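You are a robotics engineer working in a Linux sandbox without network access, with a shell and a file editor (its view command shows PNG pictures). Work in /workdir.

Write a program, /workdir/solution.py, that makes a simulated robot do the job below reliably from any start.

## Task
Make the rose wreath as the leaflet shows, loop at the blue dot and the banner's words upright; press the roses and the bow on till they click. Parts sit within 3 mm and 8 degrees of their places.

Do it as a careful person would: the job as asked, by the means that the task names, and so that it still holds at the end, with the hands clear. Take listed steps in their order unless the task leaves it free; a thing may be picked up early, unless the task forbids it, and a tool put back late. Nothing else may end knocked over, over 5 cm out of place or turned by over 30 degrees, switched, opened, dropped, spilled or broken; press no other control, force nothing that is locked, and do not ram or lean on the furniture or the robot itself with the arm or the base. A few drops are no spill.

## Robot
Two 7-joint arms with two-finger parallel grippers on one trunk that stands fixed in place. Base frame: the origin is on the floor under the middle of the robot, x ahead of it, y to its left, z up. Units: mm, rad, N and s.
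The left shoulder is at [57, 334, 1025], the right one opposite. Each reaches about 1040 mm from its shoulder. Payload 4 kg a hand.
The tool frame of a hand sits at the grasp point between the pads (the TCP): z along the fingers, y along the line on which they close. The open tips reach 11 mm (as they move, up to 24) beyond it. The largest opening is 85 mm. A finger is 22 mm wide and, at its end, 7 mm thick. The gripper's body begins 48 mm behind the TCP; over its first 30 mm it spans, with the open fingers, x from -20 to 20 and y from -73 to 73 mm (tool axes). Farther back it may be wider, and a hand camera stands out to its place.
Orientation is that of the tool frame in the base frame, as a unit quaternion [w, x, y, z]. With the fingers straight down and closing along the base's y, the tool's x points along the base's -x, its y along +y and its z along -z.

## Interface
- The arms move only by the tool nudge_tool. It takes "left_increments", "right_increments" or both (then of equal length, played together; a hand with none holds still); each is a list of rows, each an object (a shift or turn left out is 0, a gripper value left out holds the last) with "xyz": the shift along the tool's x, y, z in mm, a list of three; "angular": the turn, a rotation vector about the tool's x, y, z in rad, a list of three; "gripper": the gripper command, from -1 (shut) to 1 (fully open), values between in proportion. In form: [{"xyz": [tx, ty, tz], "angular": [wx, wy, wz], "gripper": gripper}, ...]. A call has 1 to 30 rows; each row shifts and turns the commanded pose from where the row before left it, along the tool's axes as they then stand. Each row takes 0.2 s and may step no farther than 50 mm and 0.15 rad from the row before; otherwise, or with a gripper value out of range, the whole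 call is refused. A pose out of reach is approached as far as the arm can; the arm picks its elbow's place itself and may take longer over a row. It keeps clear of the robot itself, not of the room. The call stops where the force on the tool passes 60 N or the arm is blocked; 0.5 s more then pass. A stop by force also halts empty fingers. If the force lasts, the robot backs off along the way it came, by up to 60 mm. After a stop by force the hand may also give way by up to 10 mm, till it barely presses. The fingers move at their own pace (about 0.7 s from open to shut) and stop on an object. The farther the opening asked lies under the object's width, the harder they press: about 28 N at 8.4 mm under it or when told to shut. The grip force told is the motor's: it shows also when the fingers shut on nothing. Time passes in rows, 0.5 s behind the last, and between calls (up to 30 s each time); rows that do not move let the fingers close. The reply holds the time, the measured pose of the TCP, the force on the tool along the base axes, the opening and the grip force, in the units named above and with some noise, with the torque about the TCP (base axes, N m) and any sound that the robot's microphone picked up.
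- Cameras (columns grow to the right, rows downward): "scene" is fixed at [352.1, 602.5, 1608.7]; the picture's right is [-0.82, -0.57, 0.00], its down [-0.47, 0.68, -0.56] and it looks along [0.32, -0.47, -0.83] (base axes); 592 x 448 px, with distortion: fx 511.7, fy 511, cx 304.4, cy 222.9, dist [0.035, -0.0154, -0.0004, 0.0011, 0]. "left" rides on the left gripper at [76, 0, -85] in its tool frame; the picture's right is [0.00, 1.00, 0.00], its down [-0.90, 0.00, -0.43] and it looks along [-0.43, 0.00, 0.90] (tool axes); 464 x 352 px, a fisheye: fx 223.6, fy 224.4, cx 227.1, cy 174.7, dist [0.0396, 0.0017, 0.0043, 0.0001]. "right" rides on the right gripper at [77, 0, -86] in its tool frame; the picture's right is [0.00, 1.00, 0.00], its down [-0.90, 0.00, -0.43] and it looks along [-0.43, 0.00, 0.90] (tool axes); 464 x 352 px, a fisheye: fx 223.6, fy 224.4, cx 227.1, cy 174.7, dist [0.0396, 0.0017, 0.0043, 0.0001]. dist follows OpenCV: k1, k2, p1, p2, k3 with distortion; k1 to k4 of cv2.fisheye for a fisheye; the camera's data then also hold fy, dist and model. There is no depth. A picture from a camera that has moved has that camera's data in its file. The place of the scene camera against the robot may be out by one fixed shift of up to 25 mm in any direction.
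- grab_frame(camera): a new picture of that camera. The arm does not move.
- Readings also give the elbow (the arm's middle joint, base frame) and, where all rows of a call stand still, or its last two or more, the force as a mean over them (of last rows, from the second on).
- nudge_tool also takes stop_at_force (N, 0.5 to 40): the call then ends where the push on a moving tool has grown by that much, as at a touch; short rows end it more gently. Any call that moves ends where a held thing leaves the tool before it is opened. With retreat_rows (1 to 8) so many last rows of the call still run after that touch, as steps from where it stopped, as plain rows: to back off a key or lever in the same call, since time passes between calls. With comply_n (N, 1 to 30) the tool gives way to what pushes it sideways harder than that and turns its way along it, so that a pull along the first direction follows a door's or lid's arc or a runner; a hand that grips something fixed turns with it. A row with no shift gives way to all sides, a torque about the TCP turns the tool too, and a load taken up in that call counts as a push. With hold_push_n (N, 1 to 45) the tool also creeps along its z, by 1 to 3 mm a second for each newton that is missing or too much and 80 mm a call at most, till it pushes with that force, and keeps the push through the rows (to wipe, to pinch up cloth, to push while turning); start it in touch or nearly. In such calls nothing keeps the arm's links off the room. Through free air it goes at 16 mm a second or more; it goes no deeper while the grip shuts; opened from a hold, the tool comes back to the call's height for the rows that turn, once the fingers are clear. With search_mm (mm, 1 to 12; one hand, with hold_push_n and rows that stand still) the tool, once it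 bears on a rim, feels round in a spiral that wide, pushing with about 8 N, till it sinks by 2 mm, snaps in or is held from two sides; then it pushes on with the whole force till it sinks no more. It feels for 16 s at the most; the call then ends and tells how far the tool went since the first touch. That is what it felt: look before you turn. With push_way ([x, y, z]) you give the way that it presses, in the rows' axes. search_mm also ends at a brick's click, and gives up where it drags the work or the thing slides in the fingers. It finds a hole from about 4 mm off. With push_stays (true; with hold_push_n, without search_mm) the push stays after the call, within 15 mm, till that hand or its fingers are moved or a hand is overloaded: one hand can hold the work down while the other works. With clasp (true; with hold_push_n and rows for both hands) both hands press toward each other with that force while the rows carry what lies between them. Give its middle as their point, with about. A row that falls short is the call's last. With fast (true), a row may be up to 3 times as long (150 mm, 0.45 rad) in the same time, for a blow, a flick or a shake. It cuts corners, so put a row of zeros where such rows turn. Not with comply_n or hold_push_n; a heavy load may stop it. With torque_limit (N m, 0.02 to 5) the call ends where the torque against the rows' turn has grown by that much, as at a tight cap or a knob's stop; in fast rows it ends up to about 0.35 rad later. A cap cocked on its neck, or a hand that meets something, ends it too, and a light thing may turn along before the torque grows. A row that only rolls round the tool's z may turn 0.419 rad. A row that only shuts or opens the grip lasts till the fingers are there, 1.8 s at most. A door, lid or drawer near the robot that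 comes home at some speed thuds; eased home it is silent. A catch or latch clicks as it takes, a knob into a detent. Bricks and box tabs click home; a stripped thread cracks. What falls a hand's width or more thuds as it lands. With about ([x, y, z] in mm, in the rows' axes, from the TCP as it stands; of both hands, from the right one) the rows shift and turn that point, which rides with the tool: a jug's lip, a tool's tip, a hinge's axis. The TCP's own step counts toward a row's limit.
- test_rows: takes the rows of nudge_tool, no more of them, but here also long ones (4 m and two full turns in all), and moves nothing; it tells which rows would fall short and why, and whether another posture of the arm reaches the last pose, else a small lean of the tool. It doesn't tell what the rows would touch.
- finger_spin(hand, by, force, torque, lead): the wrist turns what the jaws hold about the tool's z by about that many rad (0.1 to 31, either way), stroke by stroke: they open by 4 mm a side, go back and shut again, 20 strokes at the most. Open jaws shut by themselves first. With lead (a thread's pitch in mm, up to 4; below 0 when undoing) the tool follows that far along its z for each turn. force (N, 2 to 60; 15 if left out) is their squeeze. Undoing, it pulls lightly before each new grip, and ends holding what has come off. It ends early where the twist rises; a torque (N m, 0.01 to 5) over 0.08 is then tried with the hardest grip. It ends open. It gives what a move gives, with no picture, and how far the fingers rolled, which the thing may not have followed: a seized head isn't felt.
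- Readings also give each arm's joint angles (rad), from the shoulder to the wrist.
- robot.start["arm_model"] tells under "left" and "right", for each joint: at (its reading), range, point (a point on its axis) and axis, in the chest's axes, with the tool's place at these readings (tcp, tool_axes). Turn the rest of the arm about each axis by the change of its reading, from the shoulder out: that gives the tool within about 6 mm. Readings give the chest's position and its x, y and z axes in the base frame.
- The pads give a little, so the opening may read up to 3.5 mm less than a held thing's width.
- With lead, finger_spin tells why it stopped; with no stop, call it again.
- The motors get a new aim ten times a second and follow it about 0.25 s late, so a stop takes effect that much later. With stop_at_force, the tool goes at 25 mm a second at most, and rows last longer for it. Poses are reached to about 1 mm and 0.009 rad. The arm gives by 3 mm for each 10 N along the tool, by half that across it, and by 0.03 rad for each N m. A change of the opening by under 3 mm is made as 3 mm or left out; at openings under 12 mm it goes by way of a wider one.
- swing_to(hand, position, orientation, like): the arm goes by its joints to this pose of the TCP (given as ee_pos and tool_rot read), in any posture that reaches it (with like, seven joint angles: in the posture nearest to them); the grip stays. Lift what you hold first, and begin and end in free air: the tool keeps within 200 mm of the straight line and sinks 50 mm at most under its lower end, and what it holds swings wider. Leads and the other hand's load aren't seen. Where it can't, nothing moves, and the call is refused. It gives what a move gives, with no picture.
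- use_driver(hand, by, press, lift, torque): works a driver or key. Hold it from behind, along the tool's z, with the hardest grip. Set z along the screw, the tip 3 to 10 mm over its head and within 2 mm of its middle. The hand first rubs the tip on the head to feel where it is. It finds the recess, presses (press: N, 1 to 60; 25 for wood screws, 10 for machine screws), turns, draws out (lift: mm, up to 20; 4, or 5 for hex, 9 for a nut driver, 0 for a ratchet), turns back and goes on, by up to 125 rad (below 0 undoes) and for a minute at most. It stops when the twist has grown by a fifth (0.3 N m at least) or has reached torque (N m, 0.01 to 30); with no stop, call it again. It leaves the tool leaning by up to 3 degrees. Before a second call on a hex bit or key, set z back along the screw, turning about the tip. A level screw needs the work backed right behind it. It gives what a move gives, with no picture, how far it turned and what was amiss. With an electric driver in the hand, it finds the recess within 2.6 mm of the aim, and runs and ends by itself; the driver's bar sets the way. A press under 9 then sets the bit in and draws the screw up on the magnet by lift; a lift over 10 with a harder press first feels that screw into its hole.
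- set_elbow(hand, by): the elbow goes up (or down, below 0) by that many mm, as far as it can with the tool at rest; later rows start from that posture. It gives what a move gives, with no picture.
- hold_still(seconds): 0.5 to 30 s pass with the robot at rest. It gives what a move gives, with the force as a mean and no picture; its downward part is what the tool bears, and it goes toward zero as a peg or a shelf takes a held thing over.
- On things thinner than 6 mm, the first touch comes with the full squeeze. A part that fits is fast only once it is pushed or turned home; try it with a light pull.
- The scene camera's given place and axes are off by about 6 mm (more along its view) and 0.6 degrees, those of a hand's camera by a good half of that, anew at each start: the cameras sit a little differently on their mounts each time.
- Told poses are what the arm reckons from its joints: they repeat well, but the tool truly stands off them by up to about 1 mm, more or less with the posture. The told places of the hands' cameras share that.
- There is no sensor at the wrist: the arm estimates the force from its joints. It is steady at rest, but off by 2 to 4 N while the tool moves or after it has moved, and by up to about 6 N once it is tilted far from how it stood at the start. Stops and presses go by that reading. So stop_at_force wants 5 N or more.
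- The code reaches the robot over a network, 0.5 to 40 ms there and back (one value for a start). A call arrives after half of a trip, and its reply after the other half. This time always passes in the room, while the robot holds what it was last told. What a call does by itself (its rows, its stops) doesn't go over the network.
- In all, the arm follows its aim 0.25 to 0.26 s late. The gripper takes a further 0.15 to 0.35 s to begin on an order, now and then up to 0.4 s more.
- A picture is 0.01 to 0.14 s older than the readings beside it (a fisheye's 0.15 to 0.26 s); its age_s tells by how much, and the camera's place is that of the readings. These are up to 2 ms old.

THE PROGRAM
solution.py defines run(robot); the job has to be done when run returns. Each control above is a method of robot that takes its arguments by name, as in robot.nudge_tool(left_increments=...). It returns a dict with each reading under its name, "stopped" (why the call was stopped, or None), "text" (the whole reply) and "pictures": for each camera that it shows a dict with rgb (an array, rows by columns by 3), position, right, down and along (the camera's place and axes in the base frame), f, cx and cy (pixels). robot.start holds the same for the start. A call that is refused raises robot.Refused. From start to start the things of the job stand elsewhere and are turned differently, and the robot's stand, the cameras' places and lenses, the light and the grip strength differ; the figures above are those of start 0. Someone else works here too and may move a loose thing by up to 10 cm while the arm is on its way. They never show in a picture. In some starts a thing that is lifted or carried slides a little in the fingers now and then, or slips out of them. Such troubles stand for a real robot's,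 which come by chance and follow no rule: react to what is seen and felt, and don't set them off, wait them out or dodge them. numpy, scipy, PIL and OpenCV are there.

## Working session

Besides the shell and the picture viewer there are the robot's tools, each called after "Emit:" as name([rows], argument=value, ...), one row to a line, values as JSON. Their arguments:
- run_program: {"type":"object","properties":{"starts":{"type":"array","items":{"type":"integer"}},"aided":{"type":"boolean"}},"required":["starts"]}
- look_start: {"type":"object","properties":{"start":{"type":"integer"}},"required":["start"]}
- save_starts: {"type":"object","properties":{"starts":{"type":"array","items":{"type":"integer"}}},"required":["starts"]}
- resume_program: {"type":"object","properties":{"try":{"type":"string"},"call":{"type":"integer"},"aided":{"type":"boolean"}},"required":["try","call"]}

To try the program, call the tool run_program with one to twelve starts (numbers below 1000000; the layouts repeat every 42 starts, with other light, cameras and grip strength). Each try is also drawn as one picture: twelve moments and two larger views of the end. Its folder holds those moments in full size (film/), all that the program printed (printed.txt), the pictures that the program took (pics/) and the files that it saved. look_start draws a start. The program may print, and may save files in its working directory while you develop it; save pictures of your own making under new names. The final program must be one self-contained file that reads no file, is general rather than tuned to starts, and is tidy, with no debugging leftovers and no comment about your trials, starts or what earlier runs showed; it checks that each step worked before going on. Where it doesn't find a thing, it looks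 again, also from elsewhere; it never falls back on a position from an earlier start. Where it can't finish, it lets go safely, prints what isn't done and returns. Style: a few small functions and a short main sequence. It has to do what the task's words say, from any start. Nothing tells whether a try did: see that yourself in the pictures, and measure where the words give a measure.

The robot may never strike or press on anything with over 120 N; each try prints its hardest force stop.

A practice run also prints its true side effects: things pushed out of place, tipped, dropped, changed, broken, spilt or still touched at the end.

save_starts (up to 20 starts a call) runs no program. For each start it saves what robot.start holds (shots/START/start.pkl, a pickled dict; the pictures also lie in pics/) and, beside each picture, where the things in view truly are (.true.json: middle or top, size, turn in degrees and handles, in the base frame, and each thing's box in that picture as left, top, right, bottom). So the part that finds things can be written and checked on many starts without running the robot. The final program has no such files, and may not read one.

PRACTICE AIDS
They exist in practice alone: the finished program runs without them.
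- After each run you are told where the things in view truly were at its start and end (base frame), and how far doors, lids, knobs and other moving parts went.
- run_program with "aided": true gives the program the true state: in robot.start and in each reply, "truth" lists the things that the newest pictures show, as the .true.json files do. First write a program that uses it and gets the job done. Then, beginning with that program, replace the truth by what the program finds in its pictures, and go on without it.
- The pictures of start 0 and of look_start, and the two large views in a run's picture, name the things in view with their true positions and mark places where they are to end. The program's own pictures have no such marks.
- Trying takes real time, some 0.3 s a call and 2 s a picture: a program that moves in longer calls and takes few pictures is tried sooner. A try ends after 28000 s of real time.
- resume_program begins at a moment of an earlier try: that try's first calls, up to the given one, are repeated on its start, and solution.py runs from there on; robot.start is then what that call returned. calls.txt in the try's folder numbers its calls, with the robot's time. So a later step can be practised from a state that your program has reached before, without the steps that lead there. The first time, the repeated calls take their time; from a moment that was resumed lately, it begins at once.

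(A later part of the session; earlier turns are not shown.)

```bash
cd /workdir; ls; wc -l p/*; cat p/6_arm.py
```

```text
base0.py
bowhull.npy
build.sh
cal.pkl
cal32.pkl
cal32b.pkl
calib0.py
cam.py
crops.py
data.py
dev.py
ed.py
exp_tail.py
fitbow.py
hooks.py
hull.py
lf.py
lg.sh
mont.py
ov.py
p
pics
reach.py
runs
shots
solution.py
src
st.py
start0
t1.py
t10.py
t11.py
t12.py
t13.py
t14.py
t15.py
t16.py
t17.py
t18.py
t19.py
t2.py
t20.py
t21.py
t22.py
t23.py
t24.py
t25.py
t26.py
t27.py
t28.py
t29.py
t3.py
t4.py
t5.py
t6.py
t7.py
t8.py
t9.py
tab.py
v
vf.py
vv.py
  104 p/1_base.py
  122 p/2_view.py
   83 p/3_kinds.py
  110 p/4_fit.py
  140 p/5_hoop.py
  169 p/6_arm.py
  572 p/7_job.py
   13 p/9_main.py
 1313 total
# ---------------------------------------------------------------- the arms

def hand_points(opening):
    """Points on the outside of the hand and its camera, in the tool frame."""
    y, z = opening / 2, tip_reach(opening)
    return np.r_[box((-11, 11), (-y - 8, y + 8), (z,)), box((-11, 11), (-y - 14, y + 14), (z - 20,)),
                 box((-15, 15), (-y - 34, y + 34), (z - 46,)), box((-20, 20), (-58 - y / 3, 58 + y / 3), (-55,)),
                 box((-42, 42), (-35, 35), (-90, -170, -300)), box((60, 100), (-22, 22), (-66,))]


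def clash(tools, opening, obstacles):
    """By how many mm some points reach into the way of the fingers, for each pose of the tool."""
    x, y, z = np.moveaxis((obstacles - tools[:, None, :3, 3]) @ tools[:, :3, :3], -1, 0)
    behind = tip_reach(opening) - z
    return np.min([13 + .1 * behind - abs(x), opening / 2 + 9 + .55 * behind - abs(y), behind + 1], 0).max(1, initial=0)


class Arm:
    def __init__(self, robot, side, skyline):
        self.robot, self.side, self.skyline, self.reply = robot, side, skyline, robot.start
        self.sign = 1 if side == 'left' else -1
        self.error, self.gains = np.zeros(6), np.ones(3)
        self.pose = self.measured()
        self.clicked, self.held, self.taken_from, self.at_grip = False, None, None, None
        self.survey, self.leads, self.board = [], {}, None

    def read(self, name):
        return np.array(self.reply[f'{self.side}_{name}'], float)

    def measured(self):
        return frame(self.read('ee_pos'), Rotation.from_quat(np.roll(self.read('tool_rot'), -1)).as_matrix())

    def wrist(self, pose):
        return pose[..., :3, 3] - 309.5 * pose[..., :3, 2] - SHOULDER[self.side]

    def roll(self, pose):
        """The heading against the arm's own direction, counted so that the last joint works from 25 to 280 degrees."""
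        across = pose[..., :3, 1]
        return (self.sign * (heading_of(across) - 90 - heading_of(self.wrist(pose))) + 27) % 360 - 27

    def heading(self, pose):
        return heading_of(self.wrist(pose)) + self.sign * self.roll(pose)

    def angles(self, pose):
        """The tool's spin, counted the way round that the wrist allows, and its slant about the base's x and y; in degrees."""
        slant = Rotation.align_vectors(-pose[:3, 2], UP)[0]
        spin = heading_of(slant.inv().apply(-pose[:3, 0]))
        return np.r_[self.heading(pose) + wrapped(spin - self.heading(pose)), slant.as_rotvec(degrees=True)[:2]]

    def strain(self, poses, opening, others=(), own=None):
        """How awkward poses are, for reach and for what stands round them; over about 10 is not to be tried."""
        reach = np.linalg.norm(self.wrist(poses) + 30 * UP, axis=-1)
        cost = np.maximum(0, reach - 700) ** 2 / 60 + np.maximum(0, 400 - reach) / 10
        cost += np.maximum(0, abs(self.roll(poses) - 152) - 120) ** 2 / 15 + (slant_of(poses) - 180) ** 2 / 500
        points = carry(poses, hand_points(opening))
        ground = self.skyline.at(points) + 4
        if own is not None:
            ground[apart(points, own) < 42] = TABLE
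        for other in others:
            ground = np.maximum(ground, other[2] - 6 * np.maximum(0, apart(points, other) - 25))
        sunk = np.maximum(ground, TABLE + 25) - points[..., 2]
        sunk[..., :8] = np.where(ground > TABLE + 25, sunk, 0)[..., :8]
        return cost + np.minimum(np.maximum(0, sunk).max(-1), 60) / 2

    def play(self, rows, **options):
        for first in range(0, len(rows), 30):
            self.reply = self.robot.nudge_tool(**{self.side + '_increments': rows[first:first + 30]}, **options)
            self.clicked |= 'snap' in str(self.reply.get('heard'))
            if self.reply['stopped'] or 'out of reach' in self.reply['text']:
                self.pose = self.measured()
            if self.reply['stopped']:
                return False
        return True

    def rows(self, pose, step=45.):
        """Rows along a straight line, turning the way round that the wrist allows."""
        first, last = np.r_[self.pose[:3, 3], self.angles(self.pose)], np.r_[pose[:3, 3], self.angles(pose)]
        count = int(max(np.linalg.norm((last - first)[:3]) / step, abs(last - first)[3:].sum() / 8)) + 1
        way = [frame(x[:3], Rotation.from_rotvec([*x[4:], 0], degrees=True).as_matrix()) @ tool_pose([0, 0, 0], x[3])
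               for x in np.linspace(first, last, count + 1)]
        self.pose = pose
        return [{'xyz': step[:3, 3].tolist(), 'angular': Rotation.from_matrix(step[:3, :3]).as_rotvec().tolist()}
                for step in (np.linalg.inv(a) @ b for a, b in zip(way, way[1:]))]

    def go(self, *way, step=45., **options):
        """Goes through poses in free air and makes sure that it got there."""
        if not self.play([row for pose in way for row in self.rows(pose, step)] + [{}, {}], **options):
            raise Trouble(f'the {self.side} arm was stopped: {self.reply["stopped"]}')
        measured = self.measured()
        if np.linalg.norm((measured - way[-1])[:3, 3]) > 5 or angle_between(measured, way[-1]) > 3:
            self.pose = measured
            raise Trouble(f'the {self.side} arm did not get to {way[-1][:3, 3].round()}')
        turned = Rotation.from_matrix(measured[:3, :3] @ self.pose[:3, :3].T).as_rotvec()
        self.pose = frame((.7 * self.pose + .3 * measured)[:3, 3], Rotation.from_rotvec(.3 * turned).as_matrix() @ self.pose[:3, :3])

    def swing(self, pose):
        """Goes to a pose in free air by the joints, into the posture from which the wrist turns farthest."""
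        turned = np.roll(Rotation.from_matrix(pose[:3, :3]).as_quat(), 1)
        try:
            self.reply = self.robot.swing_to(hand=self.side, position=pose[:3, 3].tolist(), orientation=turned.tolist(), like=ELBOW_UP)
            self.pose = self.measured()
        except self.robot.Refused as e:
            note('refused', e)
            pass
        note('swung', self.read('joint angles'))
        self.travel(pose)

    def settle(self, pose):
        """Goes to a pose close by and takes out what the joints leave over."""
        for _ in range(3):
            self.go(pose, step=10)
            if apart(self.read('ee_pos'), pose[:3, 3]) < .4:
                break
            self.pose = frame(self.read('ee_pos'), self.pose[:3, :3])

    def travel(self, pose, height=875.):
        """Up, across at a height of the TCP, and down."""
        way = []
        for end in (self.pose, pose):
            if end[2, 3] < height:
                over = raised(end, height - end[2, 3])
                wrist = self.wrist(over)
                way.append(frame(-max(0, np.linalg.norm(wrist) - 722) * unit(heading_of(wrist))) @ over)
        self.go(*way, pose)

    def feel(self, pose, force, step=5.):
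        """Moves gently toward a pose; tells whether it got there without meeting that force."""
        return self.play(self.rows(pose, step) + [{}], stop_at_force=force)

    def grip(self, opening):
        self.play([{'gripper': opening / 42.5 - 1}, {}])

    def pinch(self, opening, least):
        """Closes by degrees till the grip is just firm; small changes go by way of a wider opening."""
        self.grip(opening)
        while self.read('grasp_force') < 7.5 and opening > least:
            note('pinch', opening, self.read('opening'), self.read('grasp_force'))
            step = 3.1 if self.read('grasp_force') < .8 else (11.5 - self.read('grasp_force')) / 4.5
            if step < 3:
                self.grip(opening + 3.1)
            opening -= step
            self.grip(opening)

    def holding(self):
        return self.read('grasp_force') > 2 and self.read('opening') > 3

    def look(self):
        picture = self.robot.grab_frame(camera=self.side)['pictures'][self.side]
        return View(picture, float(self.read('opening'))).correct(self.error, self.gains)

    def look_at(self, target, distance, heading=None, aside=0, ahead=-.17):
        """Takes a picture of a place from above, at about that heading if one is given; None if it is out of reach."""
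        heading = self.heading(self.pose) if heading is None else heading
        eyes = [CAMERA_AT + distance * np.array(way) for way in ((ahead, aside, .985), (-.45, aside, .92), (-.45, aside, 1.15))]
        options = [(tool_pose(target, heading + by, tilt) @ frame(-eye), abs(by) / 60 + 3 * rank)
                   for rank, eye in enumerate(eyes) for by in range(-180, 180, 15) for tilt in (0, 10, 20, 30)]
        poses, costs = map(np.array, zip(*options))
        costs += self.strain(poses, self.read('opening'))
        if costs.min() > 16:
            return None
        self.travel(poses[costs.argmin()])
        view = self.look()
        self.skyline.carve(view)
        return view

    def park(self):
        self.travel(tool_pose([420, 450 * self.sign, 1000], 45 * self.sign), 920)
```

```bash
cd /workdir; cat p/7_job.py p/9_main.py; cat hooks.py
```

```text
# ---------------------------------------------------------------- the job

class Bench:
    """The two arms and what is known of the hoop."""

    def __init__(self, robot):
        self.skyline = Skyline()
        self.arms = self.left, self.right = Arm(robot, 'left', self.skyline), Arm(robot, 'right', self.skyline)
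        self.hoop, self.active, self.home, self.overview, self.drawn_to = None, None, None, [], 0
        self.done, self.stands, self.bumps = [], [], []
        self.dice = np.random.default_rng(0)

    def use(self, arm):
        if self.active not in (None, arm):
            self.active.park()
        self.active = arm
        return arm

    def centre(self):
        return np.r_[self.hoop[:2], HOOP_TOP]

    def tip(self, peg):
        return carry(hoop_pose(self.hoop), PEG_CIRCLE * unit(40. * peg) + PEG_TOP * UP)

    def without_done(self, view):
        view.ignore('blue', self.tip(0) + lathe((DOT, HOOP_TOP - PEG_TOP)))
        for kind, peg in self.done:
            view.disregard(kind, place_of(self.hoop, kind, peg))
        return view

    def blooms(self):
        """The tops of the roses that are on the wreath."""
        return [carry(place_of(self.hoop, kind, peg), kind.top * UP) for kind, peg in self.done if kind.top]

    def waiting(self):
        """The parts that are still to be put on, with the poses at which they were sighted."""
        to_come = [kind for kind, _ in STEPS[len(self.done) + 1:]]
        return [(kind, lead) for arm in self.arms for kind, leads in arm.leads.items()
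                for lead in [lead for lead in leads if lead[2, 3] > TABLE][:to_come.count(kind)]]

    def obstacles(self, near):
        """Points on the known things round a place."""
        points = [self.centre() + radius * unit(np.arange(0, 360, 5.)) for radius in np.linspace(HOOP_IN, HOOP_OUT, 5)]
        points += [self.tip(peg) + lathe((3, 0), (3, -9))[::3] for peg in range(9) if apart(self.tip(peg), near) > 5]
        points += [carry(place_of(self.hoop, kind, peg), kind.points) for kind, peg in self.done]
        points += [carry(lead, kind.points) for kind, lead in self.waiting() if apart(lead[:3, 3], near) > 35]
        points = np.concatenate(points + self.stands + self.bumps)
        return points[apart(points, near) < 90]


def find_hoop(bench):
    """Finds the hoop from high up with both cameras."""
    for x, y in ((520, 300), (560, 220), (480, 260)):
        for arm in bench.arms:
            arm.swing(tool_pose([x, y * arm.sign, 1000], 15 * arm.sign))
        bench.overview = [arm.look() for arm in bench.arms]
        bench.hoop, score = spot_hoop(bench.overview)
        if score > .18:
            bench.home = bench.centre()
            for arm, view in zip(bench.arms, bench.overview):
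                arm.gains = white_balance([view], bench.hoop)
                bench.skyline.carve(view.correct(arm.error, arm.gains))
                arm.park()
            return
    raise Trouble('the hoop is not to be seen')


def calibrate(bench, arm):
    """Learns the camera's mount and colour cast from pictures of the bare hoop."""
    bench.use(arm)
    stations = (40, 250, 0), (40, 175, .3), (130, 175, -.3), (130, 240, .3), (220, 240, -.3), (220, 175, .3), (265, 175, -.2)
    for least in (150, 120, 50):
        toward = heading_of(bench.centre() - SHOULDER[arm.side])
        views = [arm.look_at(bench.centre(), distance, toward + arm.sign * roll, aside) for roll, distance, aside in stations]
        views = list(filter(None, views))
        x, agreeing = fit_hoop(views, spot_hoop(views[:1])[0], (12, 6, 3, 1.5), calibrate=True)
        if agreeing > least * len(stations):
            bench.hoop, arm.error, arm.gains = x[:3], x[3:], white_balance(views, x)
            return
        relocate_hoop(bench, arm)
    raise Trouble(f'the {arm.side} camera does not show the hoop well')


def relocate_hoop(bench, arm):
    """Looks for the hoop afresh, from well above."""
    for distance, back in ((290, 0), (260, 50), (320, 100), (230, -50)):
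        view = arm.look_at(bench.centre() - [back, 0, 0], distance)
        if view:
            hoop, agreeing = max((fit_hoop([view], guess, (9, 4, 2, 1.5)) for guess in (bench.hoop, spot_hoop([view])[0])), key=lambda found: found[1])
            if agreeing > 60:
                bench.hoop = hoop
                return view
    raise Trouble('the hoop is not to be seen')


def track_hoop(bench, view):
    """Takes the hoop's place from its edges; tells whether it was found."""
    hoop, agreeing = fit_hoop([view], bench.hoop, (4, 2, 1.5))
    if agreeing >= 25:
        bench.hoop = hoop
    return agreeing >= 25


def free_peg(bench, view, kind, peg):
    """The tip of a peg, if it shows free to take that part."""
    base = 0 if kind.top or peg in (2, 7) else 7.5 if peg else DOT
    return spot_peg(view, bench.tip(peg), kind.seat - 1.5 * bool(kind.top), base)


def track_peg(bench, view, kind, peg):
    """Turns and shifts the hoop's pose so that it agrees with a peg as seen; tells whether that peg shows free."""
    tip = free_peg(bench, view, kind, peg)
    if tip is not None:
        bench.hoop[2] += .6 * wrapped(heading_of(tip - bench.centre()) - bench.hoop[2] - 40 * peg)
        bench.hoop[:2] += (tip - bench.tip(peg))[:2]
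    return tip is not None


def room_to_pull(bench, views):
    """How far the hoop should come toward the robot for both hands to reach all of its pegs, and can over bare table."""
    wanted = bench.hoop[0] - min(620, 60 + np.sqrt(680 ** 2 - (abs(bench.hoop[1]) + 330) ** 2))
    rim = np.r_[bench.hoop[:2], TABLE] + (HOOP_OUT - 2) * unit(np.arange(130, 231, 5.))
    for pull in np.arange(25, wanted, 5):
        if np.max([view.sample(view.mask('table') * view.open, rim - [pull + 5, 0, 0]) for view in views], 0).mean() < .8:
            return pull
    return wanted


def draw_hoop_near(bench):
    """Takes a hoop that lies too far off by its band and slides it toward the robot."""
    for _ in range(3):
        if bench.hoop[0] < bench.drawn_to + 25 or room_to_pull(bench, bench.overview) < 10:
            break
        arm = bench.use(bench.left if bench.hoop[1] > -30 else bench.right)
        pull = room_to_pull(bench, bench.overview + [relocate_hoop(bench, arm)])
        note('pull', pull)
        between_pegs = 180 + wrapped(bench.hoop[2] + 20 - 180, 40)
        at = np.r_[bench.hoop[:2], TABLE + 3.5 + tip_reach(45)] + PEG_CIRCLE * unit(between_pegs)
        tool = tool_pose(at, between_pegs - 180 + 90 * arm.sign)
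        arm.grip(70)
        arm.travel(raised(tool, 60))
        if pull > 0 and arm.feel(tool, 8):
            arm.grip(38)
            if arm.holding() and abs(arm.read('opening') - 43) < 3:
                arm.feel(frame([-pull, 0, 0]) @ tool, 15)
                bench.hoop[0] += arm.pose[0, 3] - at[0]
                bench.drawn_to = bench.hoop[0]
            arm.grip(70)
        arm.go(raised(arm.pose, 60), step=10)
        relocate_hoop(bench, arm)


def outline_of_board(views, about):
    """The corners of the board on which the parts are laid out."""
    grid = level_grid(about - 230, about + 230, BOARD, 2.)
    labels, _ = ndimage.label(opened(overlay(views, 'board', grid), disc(7)) > .5)
    board = labels == 1 + np.bincount(labels[apart(grid, about) < 130], minlength=2)[1:].argmax()
    return cv2.boxPoints(cv2.minAreaRect(np.float32(grid[board][:, :2])))


def search(bench, arm, kind):
    """Yields places where a loose part may lie: from the last survey first, then from new ones."""
    side = bench.home + [10, 300 * arm.sign, 0]
    for spots in ([], [(-80, -70), (80, -70), (80, 90), (-80, 90)], [(0, -300), (-130, -180), (-130, 0), (0, 170), (130, 0), (100, -200)]):
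        if spots:
            arm.grip(85)
            views = [arm.look_at(side + [x, y * arm.sign, 0], 250) for x, y in spots]
            arm.survey = [bench.without_done(view) for view in views if view]
            arm.leads = {}
            arm.board = outline_of_board(arm.survey, side)
        if not arm.survey:
            continue
        if not arm.leads:
            for other in (ROSES + [BOW] if arm is bench.right else [BANNER, LOOP, LEAF]):
                arm.leads[other] = [pose for pose in sightings(other, arm.survey, side - [0, 100 * arm.sign, 0], 420) if is_loose(bench, other, pose)]
        while arm.leads[kind]:
            yield arm.leads[kind].pop(0)


def is_loose(bench, kind, pose):
    """Whether a pose is one for a part still to be put on: not among tall things, and not where a finished step is."""
    at = carry(pose, kind.contact)
    taken = [place_of(bench.hoop, done, peg)[:3, 3] for done, peg in bench.done if done.colours == kind.colours]
    return at[0] > 340 and bench.skyline.at(at) < 880 and all(apart(at, place) > 22 for place in taken)


@cache
def grips_of(kind):
    """The ways to hold a part, as poses of the tool in its frame; how badly each grips; and how badly it suits the peg."""
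    leans = np.arange(-4, 4.1) * kind.give[1] if kind.give[1] else [0]
    back = frame((kind.depth - tip_reach(kind.squeeze[-1] + 2)) * UP)
    options = [(tool_pose(kind.contact, heading, tilt, lean) @ back, (lean / (kind.give[1] or 1)) ** 2, (tilt / kind.give[0]) ** 2)
               for heading in {*kind.headings, 180} for tilt in range(-180, 180, 5) for lean in leans]
    options += [(frame(at) @ turn('x', roll) @ tool_pose([0, 0, 0], heading, tilt, lean) @ back, 4 + (lean / 8) ** 2, np.inf)
                for at, roll, heading, tilt, lean in product(kind.spots, (0, 90), (0, 180), range(-180, 180, 10), range(-20, 21, 10))]
    return tuple(map(np.array, zip(*options)))


def releases(held):
    """Orientations in which the tool can come down to the table, and the cost of each in setting held parts upright."""
    tools = np.array([tool_pose([0, 0, 0], 0, tilt, lean) for tilt in range(-70, 31, 4) for lean in range(-28, 29, 4)])
    left_over = np.degrees(np.arccos(np.clip(held[..., :3, 2] @ tools[:, 2, :3].T, -1, 1)))
    return tools, left_over / 3 + (180 - slant_of(tools)) ** 2 / 500


def lowest_tip(tools, opening):
    return carry(tools, hand_points(opening)[:4])[..., 2].min(-1)


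def turned_goals(kind, goal):
    return np.array([goal @ turn('z', heading) for heading in kind.headings])


def choose_grip(bench, arm, kind, part, goals, noise):
    """The pose to take a part with so that it can be brought to one of the goals, or else stood up; and the cost of that."""
    grips, loose, unsuited = grips_of(kind)
    tools = part @ grips
    contact = carry(part, kind.contact)
    level = HOOP_TOP + 3 if apart(contact, bench.centre()) < 135 else BOARD
    floor = max(TABLE + .8, min(contact[2] - 2.5, level + 1.2))
    lift = np.maximum(0, floor - np.minimum(lowest_tip(tools, kind.squeeze[-1]), lowest_tip(tools, kind.gap)))
    tools[:, :3, 3] -= tools[:, :3, 2] * lift[:, None]
    near = [carry(lead, other.top * UP) for other, lead in bench.waiting() if other.top and 30 < apart(lead[:3, 3], contact) < 140]
    costs = loose + (2 * lift / kind.depth) ** 2 + arm.strain(tools, kind.gap, near + bench.blooms(), contact)
    costs += abs(arm.roll(tools) - arm.roll(arm.pose)) / 150 + 1e3 * (slant_of(tools) < 105)
    costs += releases(np.linalg.inv(grips))[1].min(1) / 2 if goals is None else unsuited
    best = np.argsort(costs)[:300]
    costs = costs[best] + 3 * clash(tools[best], kind.gap, bench.obstacles(contact))
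    if goals is not None:
        costs += arm.strain(goals[:, None] @ np.linalg.inv(part) @ tools[best], kind.gap, bench.blooms(), goals[0, :3, 3]).min(0)
    pick = (costs + noise * bench.dice.random(len(costs))).argmin()
    return tools[best[pick]], costs[pick]


def free_spot(bench, arm):
    """The emptiest place of the board."""
    side = bench.home + [0, 300 * arm.sign, 0]
    grid = level_grid(side - 200, side + 200, BOARD, 2.)
    bare = overlay(arm.survey, 'board', grid) > .6
    for point in np.concatenate(bench.stands + [np.zeros((1, 3))]):
        bare[apart(grid, point) < 3] = False
    room = 2 * ndimage.distance_transform_edt(bare)
    score = np.minimum(room, 45) - np.maximum(0, apart(grid, SHOULDER[arm.side]) - 560) / 10
    return grid[np.unravel_index(score.argmax(), score.shape)]


def floor_under(arm, at):
    inside = cv2.pointPolygonTest(arm.board, tuple(map(float, at[:2])), True)
    return BOARD if inside + np.clip(2 * (at[2] - 753), -5, 5) > -6.5 else TABLE


def rested(arm, kind, pose):
    """A nearly level pose made level, and put on the table or the board if it is about there."""
    if slant_of(pose) > (15 if kind in ROSES else 6):
        return pose
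    at = carry(pose, kind.contact) - kind.contact
    floor = floor_under(arm, at)
    return frame([*at[:2], floor if at[2] < floor + (9 if kind in ROSES else 3.5) else at[2]]) @ turn('z', heading_of(pose[:3, 0]))


def recognise(bench, arm, kind, lead, wary):
    """Looks for a part near a lead, from more sides if it may not stand upright. Gives the views, its pose and the misfit."""
    views = [bench.without_done(view) for view in [arm.look_at(carry(lead, kind.contact), 185)] if view]
    near = [pose for pose in sightings(kind, views, lead[:3, 3], 130, 2.) if is_loose(bench, kind, pose)] if views else []
    if not near:
        return views, lead, np.inf
    part, misfit = fit(kind, views, min(near, key=lambda pose: apart(pose[:3, 3], lead[:3, 3])), (8, 8, 6, 6, 6, 20), (4, 3, 3, 2, 2))
    note('first', part, misfit)
    if misfit < .75 and (wary or misfit > .11 or slant_of(part) > 8) and kind is not BANNER:
        heading = arm.heading(arm.pose)
        more = [arm.look_at(carry(part, kind.middle), 165, heading + by, ahead=-.35) for by in (90, 180, 270)]
        views += [bench.without_done(view) for view in more if view]
        part, misfit = identify(kind, views, part)
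    if kind is BANNER and part[1, 0] > 0:
        part = part @ turn('z', 180)
    return views, part, misfit


def examine(bench, arm, kind, lead, peg, attempt):
    """Looks at a part, at last from over its grip. Gives its pose, the tool's pose and whether it can go straight on."""
    arm.grip(kind.gap)
    views, part, misfit = recognise(bench, arm, kind, lead, attempt > 0)
    hover, noise = None, attempt
    for _ in range(4):
        if misfit > min(.3 + .03 * attempt, .45):
            note('poor', part, misfit)
            return None
        goals = turned_goals(kind, place_of(bench.hoop, kind, peg))
        tool, cost = choose_grip(bench, arm, kind, rested(arm, kind, part), goals, noise)
        direct = cost < 12 + 4 * attempt and slant_of(part) < (15 if kind in ROSES else 40)
        if not direct:
            tool, cost = choose_grip(bench, arm, kind, rested(arm, kind, part), None, noise)
        note('plan', kind.name, part, misfit, direct, cost, arm.angles(tool))
        if cost > 60:
            return None
        if hover is not None and np.linalg.norm((tool @ frame(-32 * UP) - hover)[:3, 3]) < 12 and angle_between(tool, hover) < 20:
< truncated lines 297-323 >
...3], bench.centre()) > 135:
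        bench.stands.append(carry(part, kind.stand))


def tool_for(bench, arm, kind, goals):
    """The easiest pose of the tool that brings the held part to one of the goals."""
    tools = goals @ np.linalg.inv(arm.held)
    costs = arm.strain(tools, kind.gap, bench.blooms(), goals[0, :3, 3]) + abs(arm.roll(tools) - arm.roll(arm.pose)) / 150
    return tools[costs.argmin()]


def look_in_hand(bench, arm, kind):
    """Takes a picture and checks in it how the part sits in the fingers."""
    view = bench.without_done(arm.look())
    if not arm.holding():
        raise Trouble(f'the {kind.name} has left the fingers')
    if kind in ROSES:
        moved, likeness = drift(arm.at_grip, view, view.pixels(carry(view.tool @ arm.held, 30 * UP)))
        note('drift', moved, likeness)
        if moved > 3.5 or likeness < .2:
            raise Trouble(f'the {kind.name} has slid in the fingers')
    else:
        seen, misfit = fit(kind, [view], view.tool @ arm.held, (2, 1.2, 1, 1.5, 3, 2))
        note('in hand', np.linalg.inv(view.tool @ arm.held) @ seen, misfit)
        if misfit > .45:
            raise Trouble(f'the {kind.name} has slid in the fingers')
        arm.held = np.linalg.inv(view.tool) @ seen
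    view.disregard(kind, view.tool @ arm.held)
    return view


def vantage(bench, arm, kind, tool, peg):
    """A pose beside the tool's from which the camera looks down on the peg, past the held part, which stays over the table."""
    def slopes(points):
        return points[..., :2] / points[..., 2:]

    poses = np.array([frame(shift) @ tool for shift in level_grid((-90, -90), (91, 91), 0, 10).reshape(-1, 3)])
    ray = bench.tip(peg) - carry(poses, CAMERA_AT[None])[:, 0]
    seen, hidden = slopes(ray @ tool[:3, :3]), slopes(np.r_[carry(arm.held, kind.points), hand_points(kind.gap)[:8]] - CAMERA_AT)
    blocked = (apart(seen[:, None], hidden).min(1) < .16) | (seen[:, 0] < -.5) | (seen[:, 0] > .15)
    costs = arm.strain(poses, kind.gap) + (8 * apart(ray, 0) / ray[:, 2]) ** 2 + 100 * blocked
    costs += np.maximum(0, min(bench.tip(peg)[0], arm.board[:, 0].min() + 15) - (poses @ arm.held)[:, 0, 3])
    return poses[(costs + apart(poses[:, :3, 3], tool[:3, 3]) / 20).argmin()]


def line_up(bench, arm, kind, peg):
    """Brings the part over its peg; gives the tool's pose with the part just on the peg's tip."""
    def over_tip():
        return tool_for(bench, arm, kind, turned_goals(kind, raised(place_of(bench.hoop, kind, peg), PEG_TOP - kind.seat)))

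    for count in range(4):
        tool = over_tip()
        high = raised(tool, 38 if kind.top else 18)
        arm.travel(high if kind is BANNER else vantage(bench, arm, kind, high, peg), high[2, 3])
        view = look_in_hand(bench, arm, kind)
        found = track_hoop(bench, view) or count
        if found and kind is not BANNER:
            found = track_peg(bench, view, kind, peg) or (count and not kind.top)
        if not found:
            relocate_hoop(bench, arm)
        elif apart(over_tip()[:3, 3], tool[:3, 3]) < 8:
            tool = over_tip()
            arm.travel(raised(tool, 8), high[2, 3])
            return tool
    raise Trouble(f'the {kind.name} could not be lined up with its peg')


def thread(arm, kind, tool):
    """Lowers the part onto its peg, trying round about where it lands on the tip."""
    hops = [np.zeros(3)] + [r * unit(a) for r, step in ((1.5, 60), (2.9, 30)) for a in range(0, 360, step)]
    for count, hop in enumerate(hops):
        arm.settle(frame(hop + 3 * UP) @ tool)
        over = arm.pose
        arm.play(arm.rows(raised(over, -6.5), 1.2) + [{}, {}])
        lag = arm.read('ee_pos')[2] - arm.pose[2, 3]
        note('probe', count, hop @ tool[:3, :3], lag, arm.read('force'), arm.read('grasp_force'))
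        if not arm.holding():
            raise Trouble(f'the {kind.name} has left the fingers')
        if lag < 1.3:
            down = raised(over, kind.seat - PEG_TOP - 3 + (1.5 if kind.top else .3))
            floor = TABLE + 1.5 if kind is BANNER else kind.seat + .7
            down = raised(down, max(0, floor - lowest_tip(down, kind.squeeze[-1])))
            arm.feel(down, 7, 2.5)
            note('seated', arm.read('ee_pos')[2] - down[2, 3], arm.read('force'))
            if arm.read('ee_pos')[2] - down[2, 3] < (3 if kind.top else 6):
                return
        arm.play(arm.rows(over, 4))
    raise Trouble(f'the {kind.name} does not go onto its peg')


def straighten(bench, arm, kind, peg):
    """Makes sure that the held part is round its peg, and turns it to where it has to point."""
    look_in_hand(bench, arm, kind)
    goal, part = place_of(bench.hoop, kind, peg), arm.measured() @ arm.held
    note('on peg', np.linalg.inv(goal) @ part)
    if apart(part[:3, 3], goal[:3, 3]) > 5 or slant_of(part) > 18:
        raise Trouble(f'the {kind.name} is not on its peg')
    twist = wrapped(heading_of(goal[:3, 0]) - heading_of(part[:3, 0]), kind.period)
    if kind in (LOOP, LEAF, BOW) and abs(twist) > 2:
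        arm.play(arm.rows(frame(part[:3, 3]) @ turn('z', twist) @ frame(-part[:3, 3]) @ arm.pose))


def clings(arm, kind):
    """Whether a part has gone along with one of the opening fingers."""
    view = arm.look()
    seen, misfit = fit(kind, [view], view.tool @ arm.held, (3, 8, 2, 4, 4, 15))
    note('clings', np.linalg.inv(view.tool) @ seen, misfit)
    return misfit < .3 and abs(carry(np.linalg.inv(view.tool) @ seen, kind.contact)[1]) > 5


def let_go(arm, kind, back=12):
    """Opens the fingers and draws back; a leaf that is caught on a finger is rocked loose first."""
    arm.grip(kind.gap)
    pose, tips = arm.pose, frame(tip_reach(kind.gap) * UP)
    for rock in (-20, 20, -28, 28):
        if kind is LEAF and slant_of(pose @ arm.held) < 18 and clings(arm, kind):
            arm.play(arm.rows(raised(pose @ tips @ turn('y', rock) @ np.linalg.inv(tips), 1)) + arm.rows(pose) + [{}])
        else:
            break
    arm.go(arm.pose @ frame(-back * UP), raised(arm.pose @ frame(-back * UP), 25), step=8)


def set_down(bench, arm, kind):
    """Puts the held part on a free place of the board, as nearly upright as the hand can turn it; the long banner where it was."""
    if kind is BANNER:
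        tool = arm.taken_from @ np.linalg.inv(arm.held)
    else:
        tools, costs = releases(arm.held)
        tool = tools[costs.argmin()]
        tool = frame(-carry(tool @ arm.held, kind.middle)) @ tool
        hand = carry(tool, hand_points(kind.gap))[:, 2]
        lowest = min(carry(tool @ arm.held, kind.points)[:, 2].min(), hand[:8].min() - 1, hand[8:].min() - 20)
        spot = free_spot(bench, arm) - lowest * UP
        tools = np.array([frame(spot) @ turn('z', heading) @ tool for heading in range(0, 360, 15)])
        goal = place_of(bench.hoop, *STEPS[len(bench.done)])
        askew = abs(wrapped(heading_of((tools @ arm.held)[:, :3, 0]) - heading_of(goal[:3, 0]), kind.period)) * (kind not in ROSES)
        tool = tools[(arm.strain(tools, kind.gap, bench.blooms()) + abs(arm.roll(tools) - arm.roll(arm.pose)) / 150 + askew / 30).argmin()]
    part = tool @ arm.held
    note('set down', part, arm.angles(tool))
    arm.travel(raised(tool, 12), tool[2, 3] + 62)
    arm.feel(raised(tool, -1.5), 8, 1.5)
    arm.leads[kind].insert(0, frame([*part[:2, 3], BOARD]))
    let_go(arm, kind, 12 if slant_of(part) < 20 else 60)


def back_off(bench, arm, kind):
    """Goes up, and puts down what is still in the fingers."""
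    arm.play(arm.rows(raised(arm.pose, 25), 8))
    if arm.holding():
        set_down(bench, arm, kind)


def press(bench, arm, kind, peg):
    """Presses the part down with the shut finger tips till it clicks, or is felt to be home."""
    arm.grip(0)
    top = carry(place_of(bench.hoop, kind, peg), kind.top * UP)
    heading = arm.heading(arm.pose)
    tools = np.array([tool_pose(top, heading + by, tilt) @ frame([-min(tilt, 8), 0, -tip_reach(0)])
                      for by in range(-180, 180, 15) for tilt in range(0, 31, 5)])
    tool = tools[(arm.strain(tools, 0, own=top) + abs(arm.roll(tools) - arm.roll(arm.pose)) / 60).argmin()]
    arm.travel(raised(tool, 12), tool[2, 3] + 12)
    for depth in range(7, 38, 3):
        if arm.clicked or arm.read('force')[2] > 32:
            break
        arm.play(arm.rows(raised(tool, -depth), 2.5) + [{}])
        note('press', depth, arm.read('ee_pos')[2] - tool[2, 3], arm.read('force'), arm.clicked)
    home = arm.clicked or (arm.read('force')[2] > 28 and -4 < arm.read('ee_pos')[2] - tool[2, 3] < 0)
    arm.play(arm.rows(raised(tool, 15), 6))
    if not home:
        raise Trouble(f'the {kind.name} did not click')


def sits_right(bench, view, kind, peg):
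    """Checks in a picture that the part sits on its peg as the leaflet shows."""
    goal = place_of(bench.hoop, kind, peg)
    seen, misfit = fit(kind, [view], raised(goal, 1.5 * bool(kind.top)), (4, 4, .1, 1, 1, 10))
    off = np.linalg.inv(goal) @ seen
    note('check', off, misfit)
    if kind.top and (misfit > .2 or apart(off[:3, 3], 0) > 2.5) and free_peg(bench, view, kind, peg) is not None:
        return False
    if kind in ROSES:
        return misfit < .6 and apart(off[:3, 3], 0) < 7
    return misfit < .45 and apart(off[:3, 3], 0) < 5 and abs(heading_of(off[:3, 0])) < 6


def is_on(bench, arm, kind, peg):
    """Looks afresh whether the part has got onto its peg."""
    arm.grip(85)
    relocate_hoop(bench, arm)
    view = arm.look_at(bench.tip(peg), 165)
    if view is None:
        return False
    bench.without_done(view)
    track_hoop(bench, view)
    return sits_right(bench, view, kind, peg)


def fetch(bench, arm, kind, peg, attempt):
    """Finds a part and takes it up so that it can go on its peg; one that lies awkwardly is stood on the board first."""
    for count in range(4):
        found = next(filter(None, (examine(bench, arm, kind, lead, peg, attempt + count) for lead in search(bench, arm, kind))), None)
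        if found is None:
            raise Trouble(f'no loose {kind.name} is to be seen')
        part, tool, direct = found
        arm.leads[kind].insert(0, part)
        take(bench, arm, kind, part, tool)
        arm.leads[kind].pop(0)
        if direct:
            return
        set_down(bench, arm, kind)
    raise Trouble(f'the {kind.name} could not be taken the right way round')


def place(bench, arm, kind, peg):
    """Puts the held part on its peg and lets it go."""
    thread(arm, kind, line_up(bench, arm, kind, peg))
    if not arm.clicked:
        straighten(bench, arm, kind, peg)
    let_go(arm, kind)
    if not sits_right(bench, bench.without_done(arm.look()), kind, peg) and not arm.clicked:
        raise Trouble(f'the {kind.name} does not sit right')


def put_on(bench, kind, peg):
    """Does one step of the leaflet, trying again where something goes wrong."""
    arm = bench.right if kind.top else bench.left
    arm.clicked = False
    for attempt in range(8):
        try:
            if attempt:
                back_off(bench, arm, kind)
            draw_hoop_near(bench)
            bench.use(arm)
            if not (attempt and is_on(bench, arm, kind, peg)):
                fetch(bench, arm, kind, peg, attempt)
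                place(bench, arm, kind, peg)
            if kind.top:
                press(bench, arm, kind, peg)
            bench.done.append((kind, peg))
            bench.bumps.clear()
            return
        except Trouble as trouble:
            print(f'Peg {peg}: {trouble}.')
            if not arm.holding():
                arm.leads.get(kind, []).insert(0, frame([*arm.pose[:2, 3], TABLE]))
    with suppress(Trouble):
        back_off(bench, arm, kind)
    raise Trouble(f'the {kind.name} for peg {peg} could not be put on')


def run(robot):
    bench = Bench(robot)
    try:
        find_hoop(bench)
        draw_hoop_near(bench)
        for arm in (bench.right, bench.left):
            calibrate(bench, arm)
        for kind, peg in STEPS:
            put_on(bench, kind, peg)
    except Trouble as trouble:
        print('Stopped:', trouble)
    for arm in bench.arms:
        arm.park()


# ---- development hooks
import pickle, sys, traceback
_LOG=open('log.txt','w'); _REC=[]; _R=[None]; _N=[0]; _T=[0]
def _f(a):
    if isinstance(a,np.ndarray) and a.shape==(4,4):
        return '<%.1f %.1f %.1f|%.1f %.1f %.1f>'%(*a[:3,3],*Rotation.from_matrix(a[:3,:3]).as_euler('ZYX',degrees=True))
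    if isinstance(a,np.ndarray) and a.ndim: return '['+' '.join('%.1f'%v for v in a.ravel())+']'
    if isinstance(a,(float,np.floating,np.ndarray)): return '%.2f'%a
    return str(a)
def note(*a): _LOG.write('c%d '%_N[0]+' '.join(map(_f,a))+'\n'); _LOG.flush()
_print=print
def print(*a): _print(*a); note('!!',*a)
class _Robot:
    def __init__(s,r): s.r=r; s.start=r.start; s.Refused=r.Refused; s.pic=0
    def __getattr__(s,n):
        def f(**k):
            _N[0]+=1; r=getattr(s.r,n)(**k); _R[0]=r; _T[0]=r.get('time',_T[0])
            if n!='grab_frame' and n!='test_rows' and (r.get('stopped') or 'heard' in r or 'out of reach' in r['text']): note('   event',r.get('stopped'),r.get('heard'),('OOR '+' '.join(l for l in r['text'].split('\n') if 'out of reach' in l)[:400]+str(r['left_joint angles'])+str(r['right_joint angles']))*('out of reach' in r['text']))
            return r
        return f
_VIEWS=[]
_look=Arm.look
def look(s):
    v=_look(s); v.n=len(_VIEWS); p=_R[0]['pictures'][s.side]
    _VIEWS.append(dict(pic=dict(p,rgb=cv2.imencode('.png',p['rgb'])[1]),opening=v.opening,error=s.error,gains=s.gains,side=s.side,truth=_R[0].get('truth'),call=_N[0])); note('   view',v.n,s.side,v.tool[:3,3],s.angles(v.tool)); return v
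Arm.look=look
_fit=fit
def fit(kind,views,pose,slack,*a):
    r=_fit(kind,views,pose,slack,*a); _REC.append((sys._getframe(1).f_code.co_name,kind.name,[v.n for v in views],pose,slack,r,_N[0])); return r
_fh=fit_hoop
def fit_hoop(views,hoop,*a,**k):
    r=_fh(views,hoop,*a,**k); note('hoop',[v.n for v in views],r[0],r[1]); return r
_put=put_on
def put_on(bench,kind,peg):
    note('=====',kind.name,peg,'t',_T[0]); _B[0]=bench; _put(bench,kind,peg)
_B=[None]
_run=run
import os
DROP=0.0
_dice=np.random.default_rng()
_play=Arm.play
def play(s,rows,**k):
    fn=sys._getframe(2).f_code.co_name, sys._getframe(3).f_code.co_name
    if DROP and fn==('travel','line_up') and len(rows)>8 and s.holding() and _dice.random()<DROP:
        n=int(_dice.integers(max(2,len(rows)//3),len(rows)-1)); op=float(s.read('opening'))+14
        rows=[dict(r) for r in rows[:n+1]]; rows[max(0,n-2)]['gripper']=op/42.5-1
        _play(s,rows); s.pose=s.measured(); s.reply=dict(s.reply,stopped='TEST DROP'); return False
    return _play(s,rows,**k)
Arm.play=play
def run(robot):
    try: _run(_Robot(robot))
    except Exception: _print(traceback.format_exc()[-900:]); note('!! CRASH',traceback.format_exc())
    note('end t',_T[0])
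    pickle.dump(dict(views=_VIEWS,fits=_REC,sky=_B[0] and _B[0].skyline.height,hoop=_B[0] and _B[0].hoop),open('rec.pkl','wb'))
```

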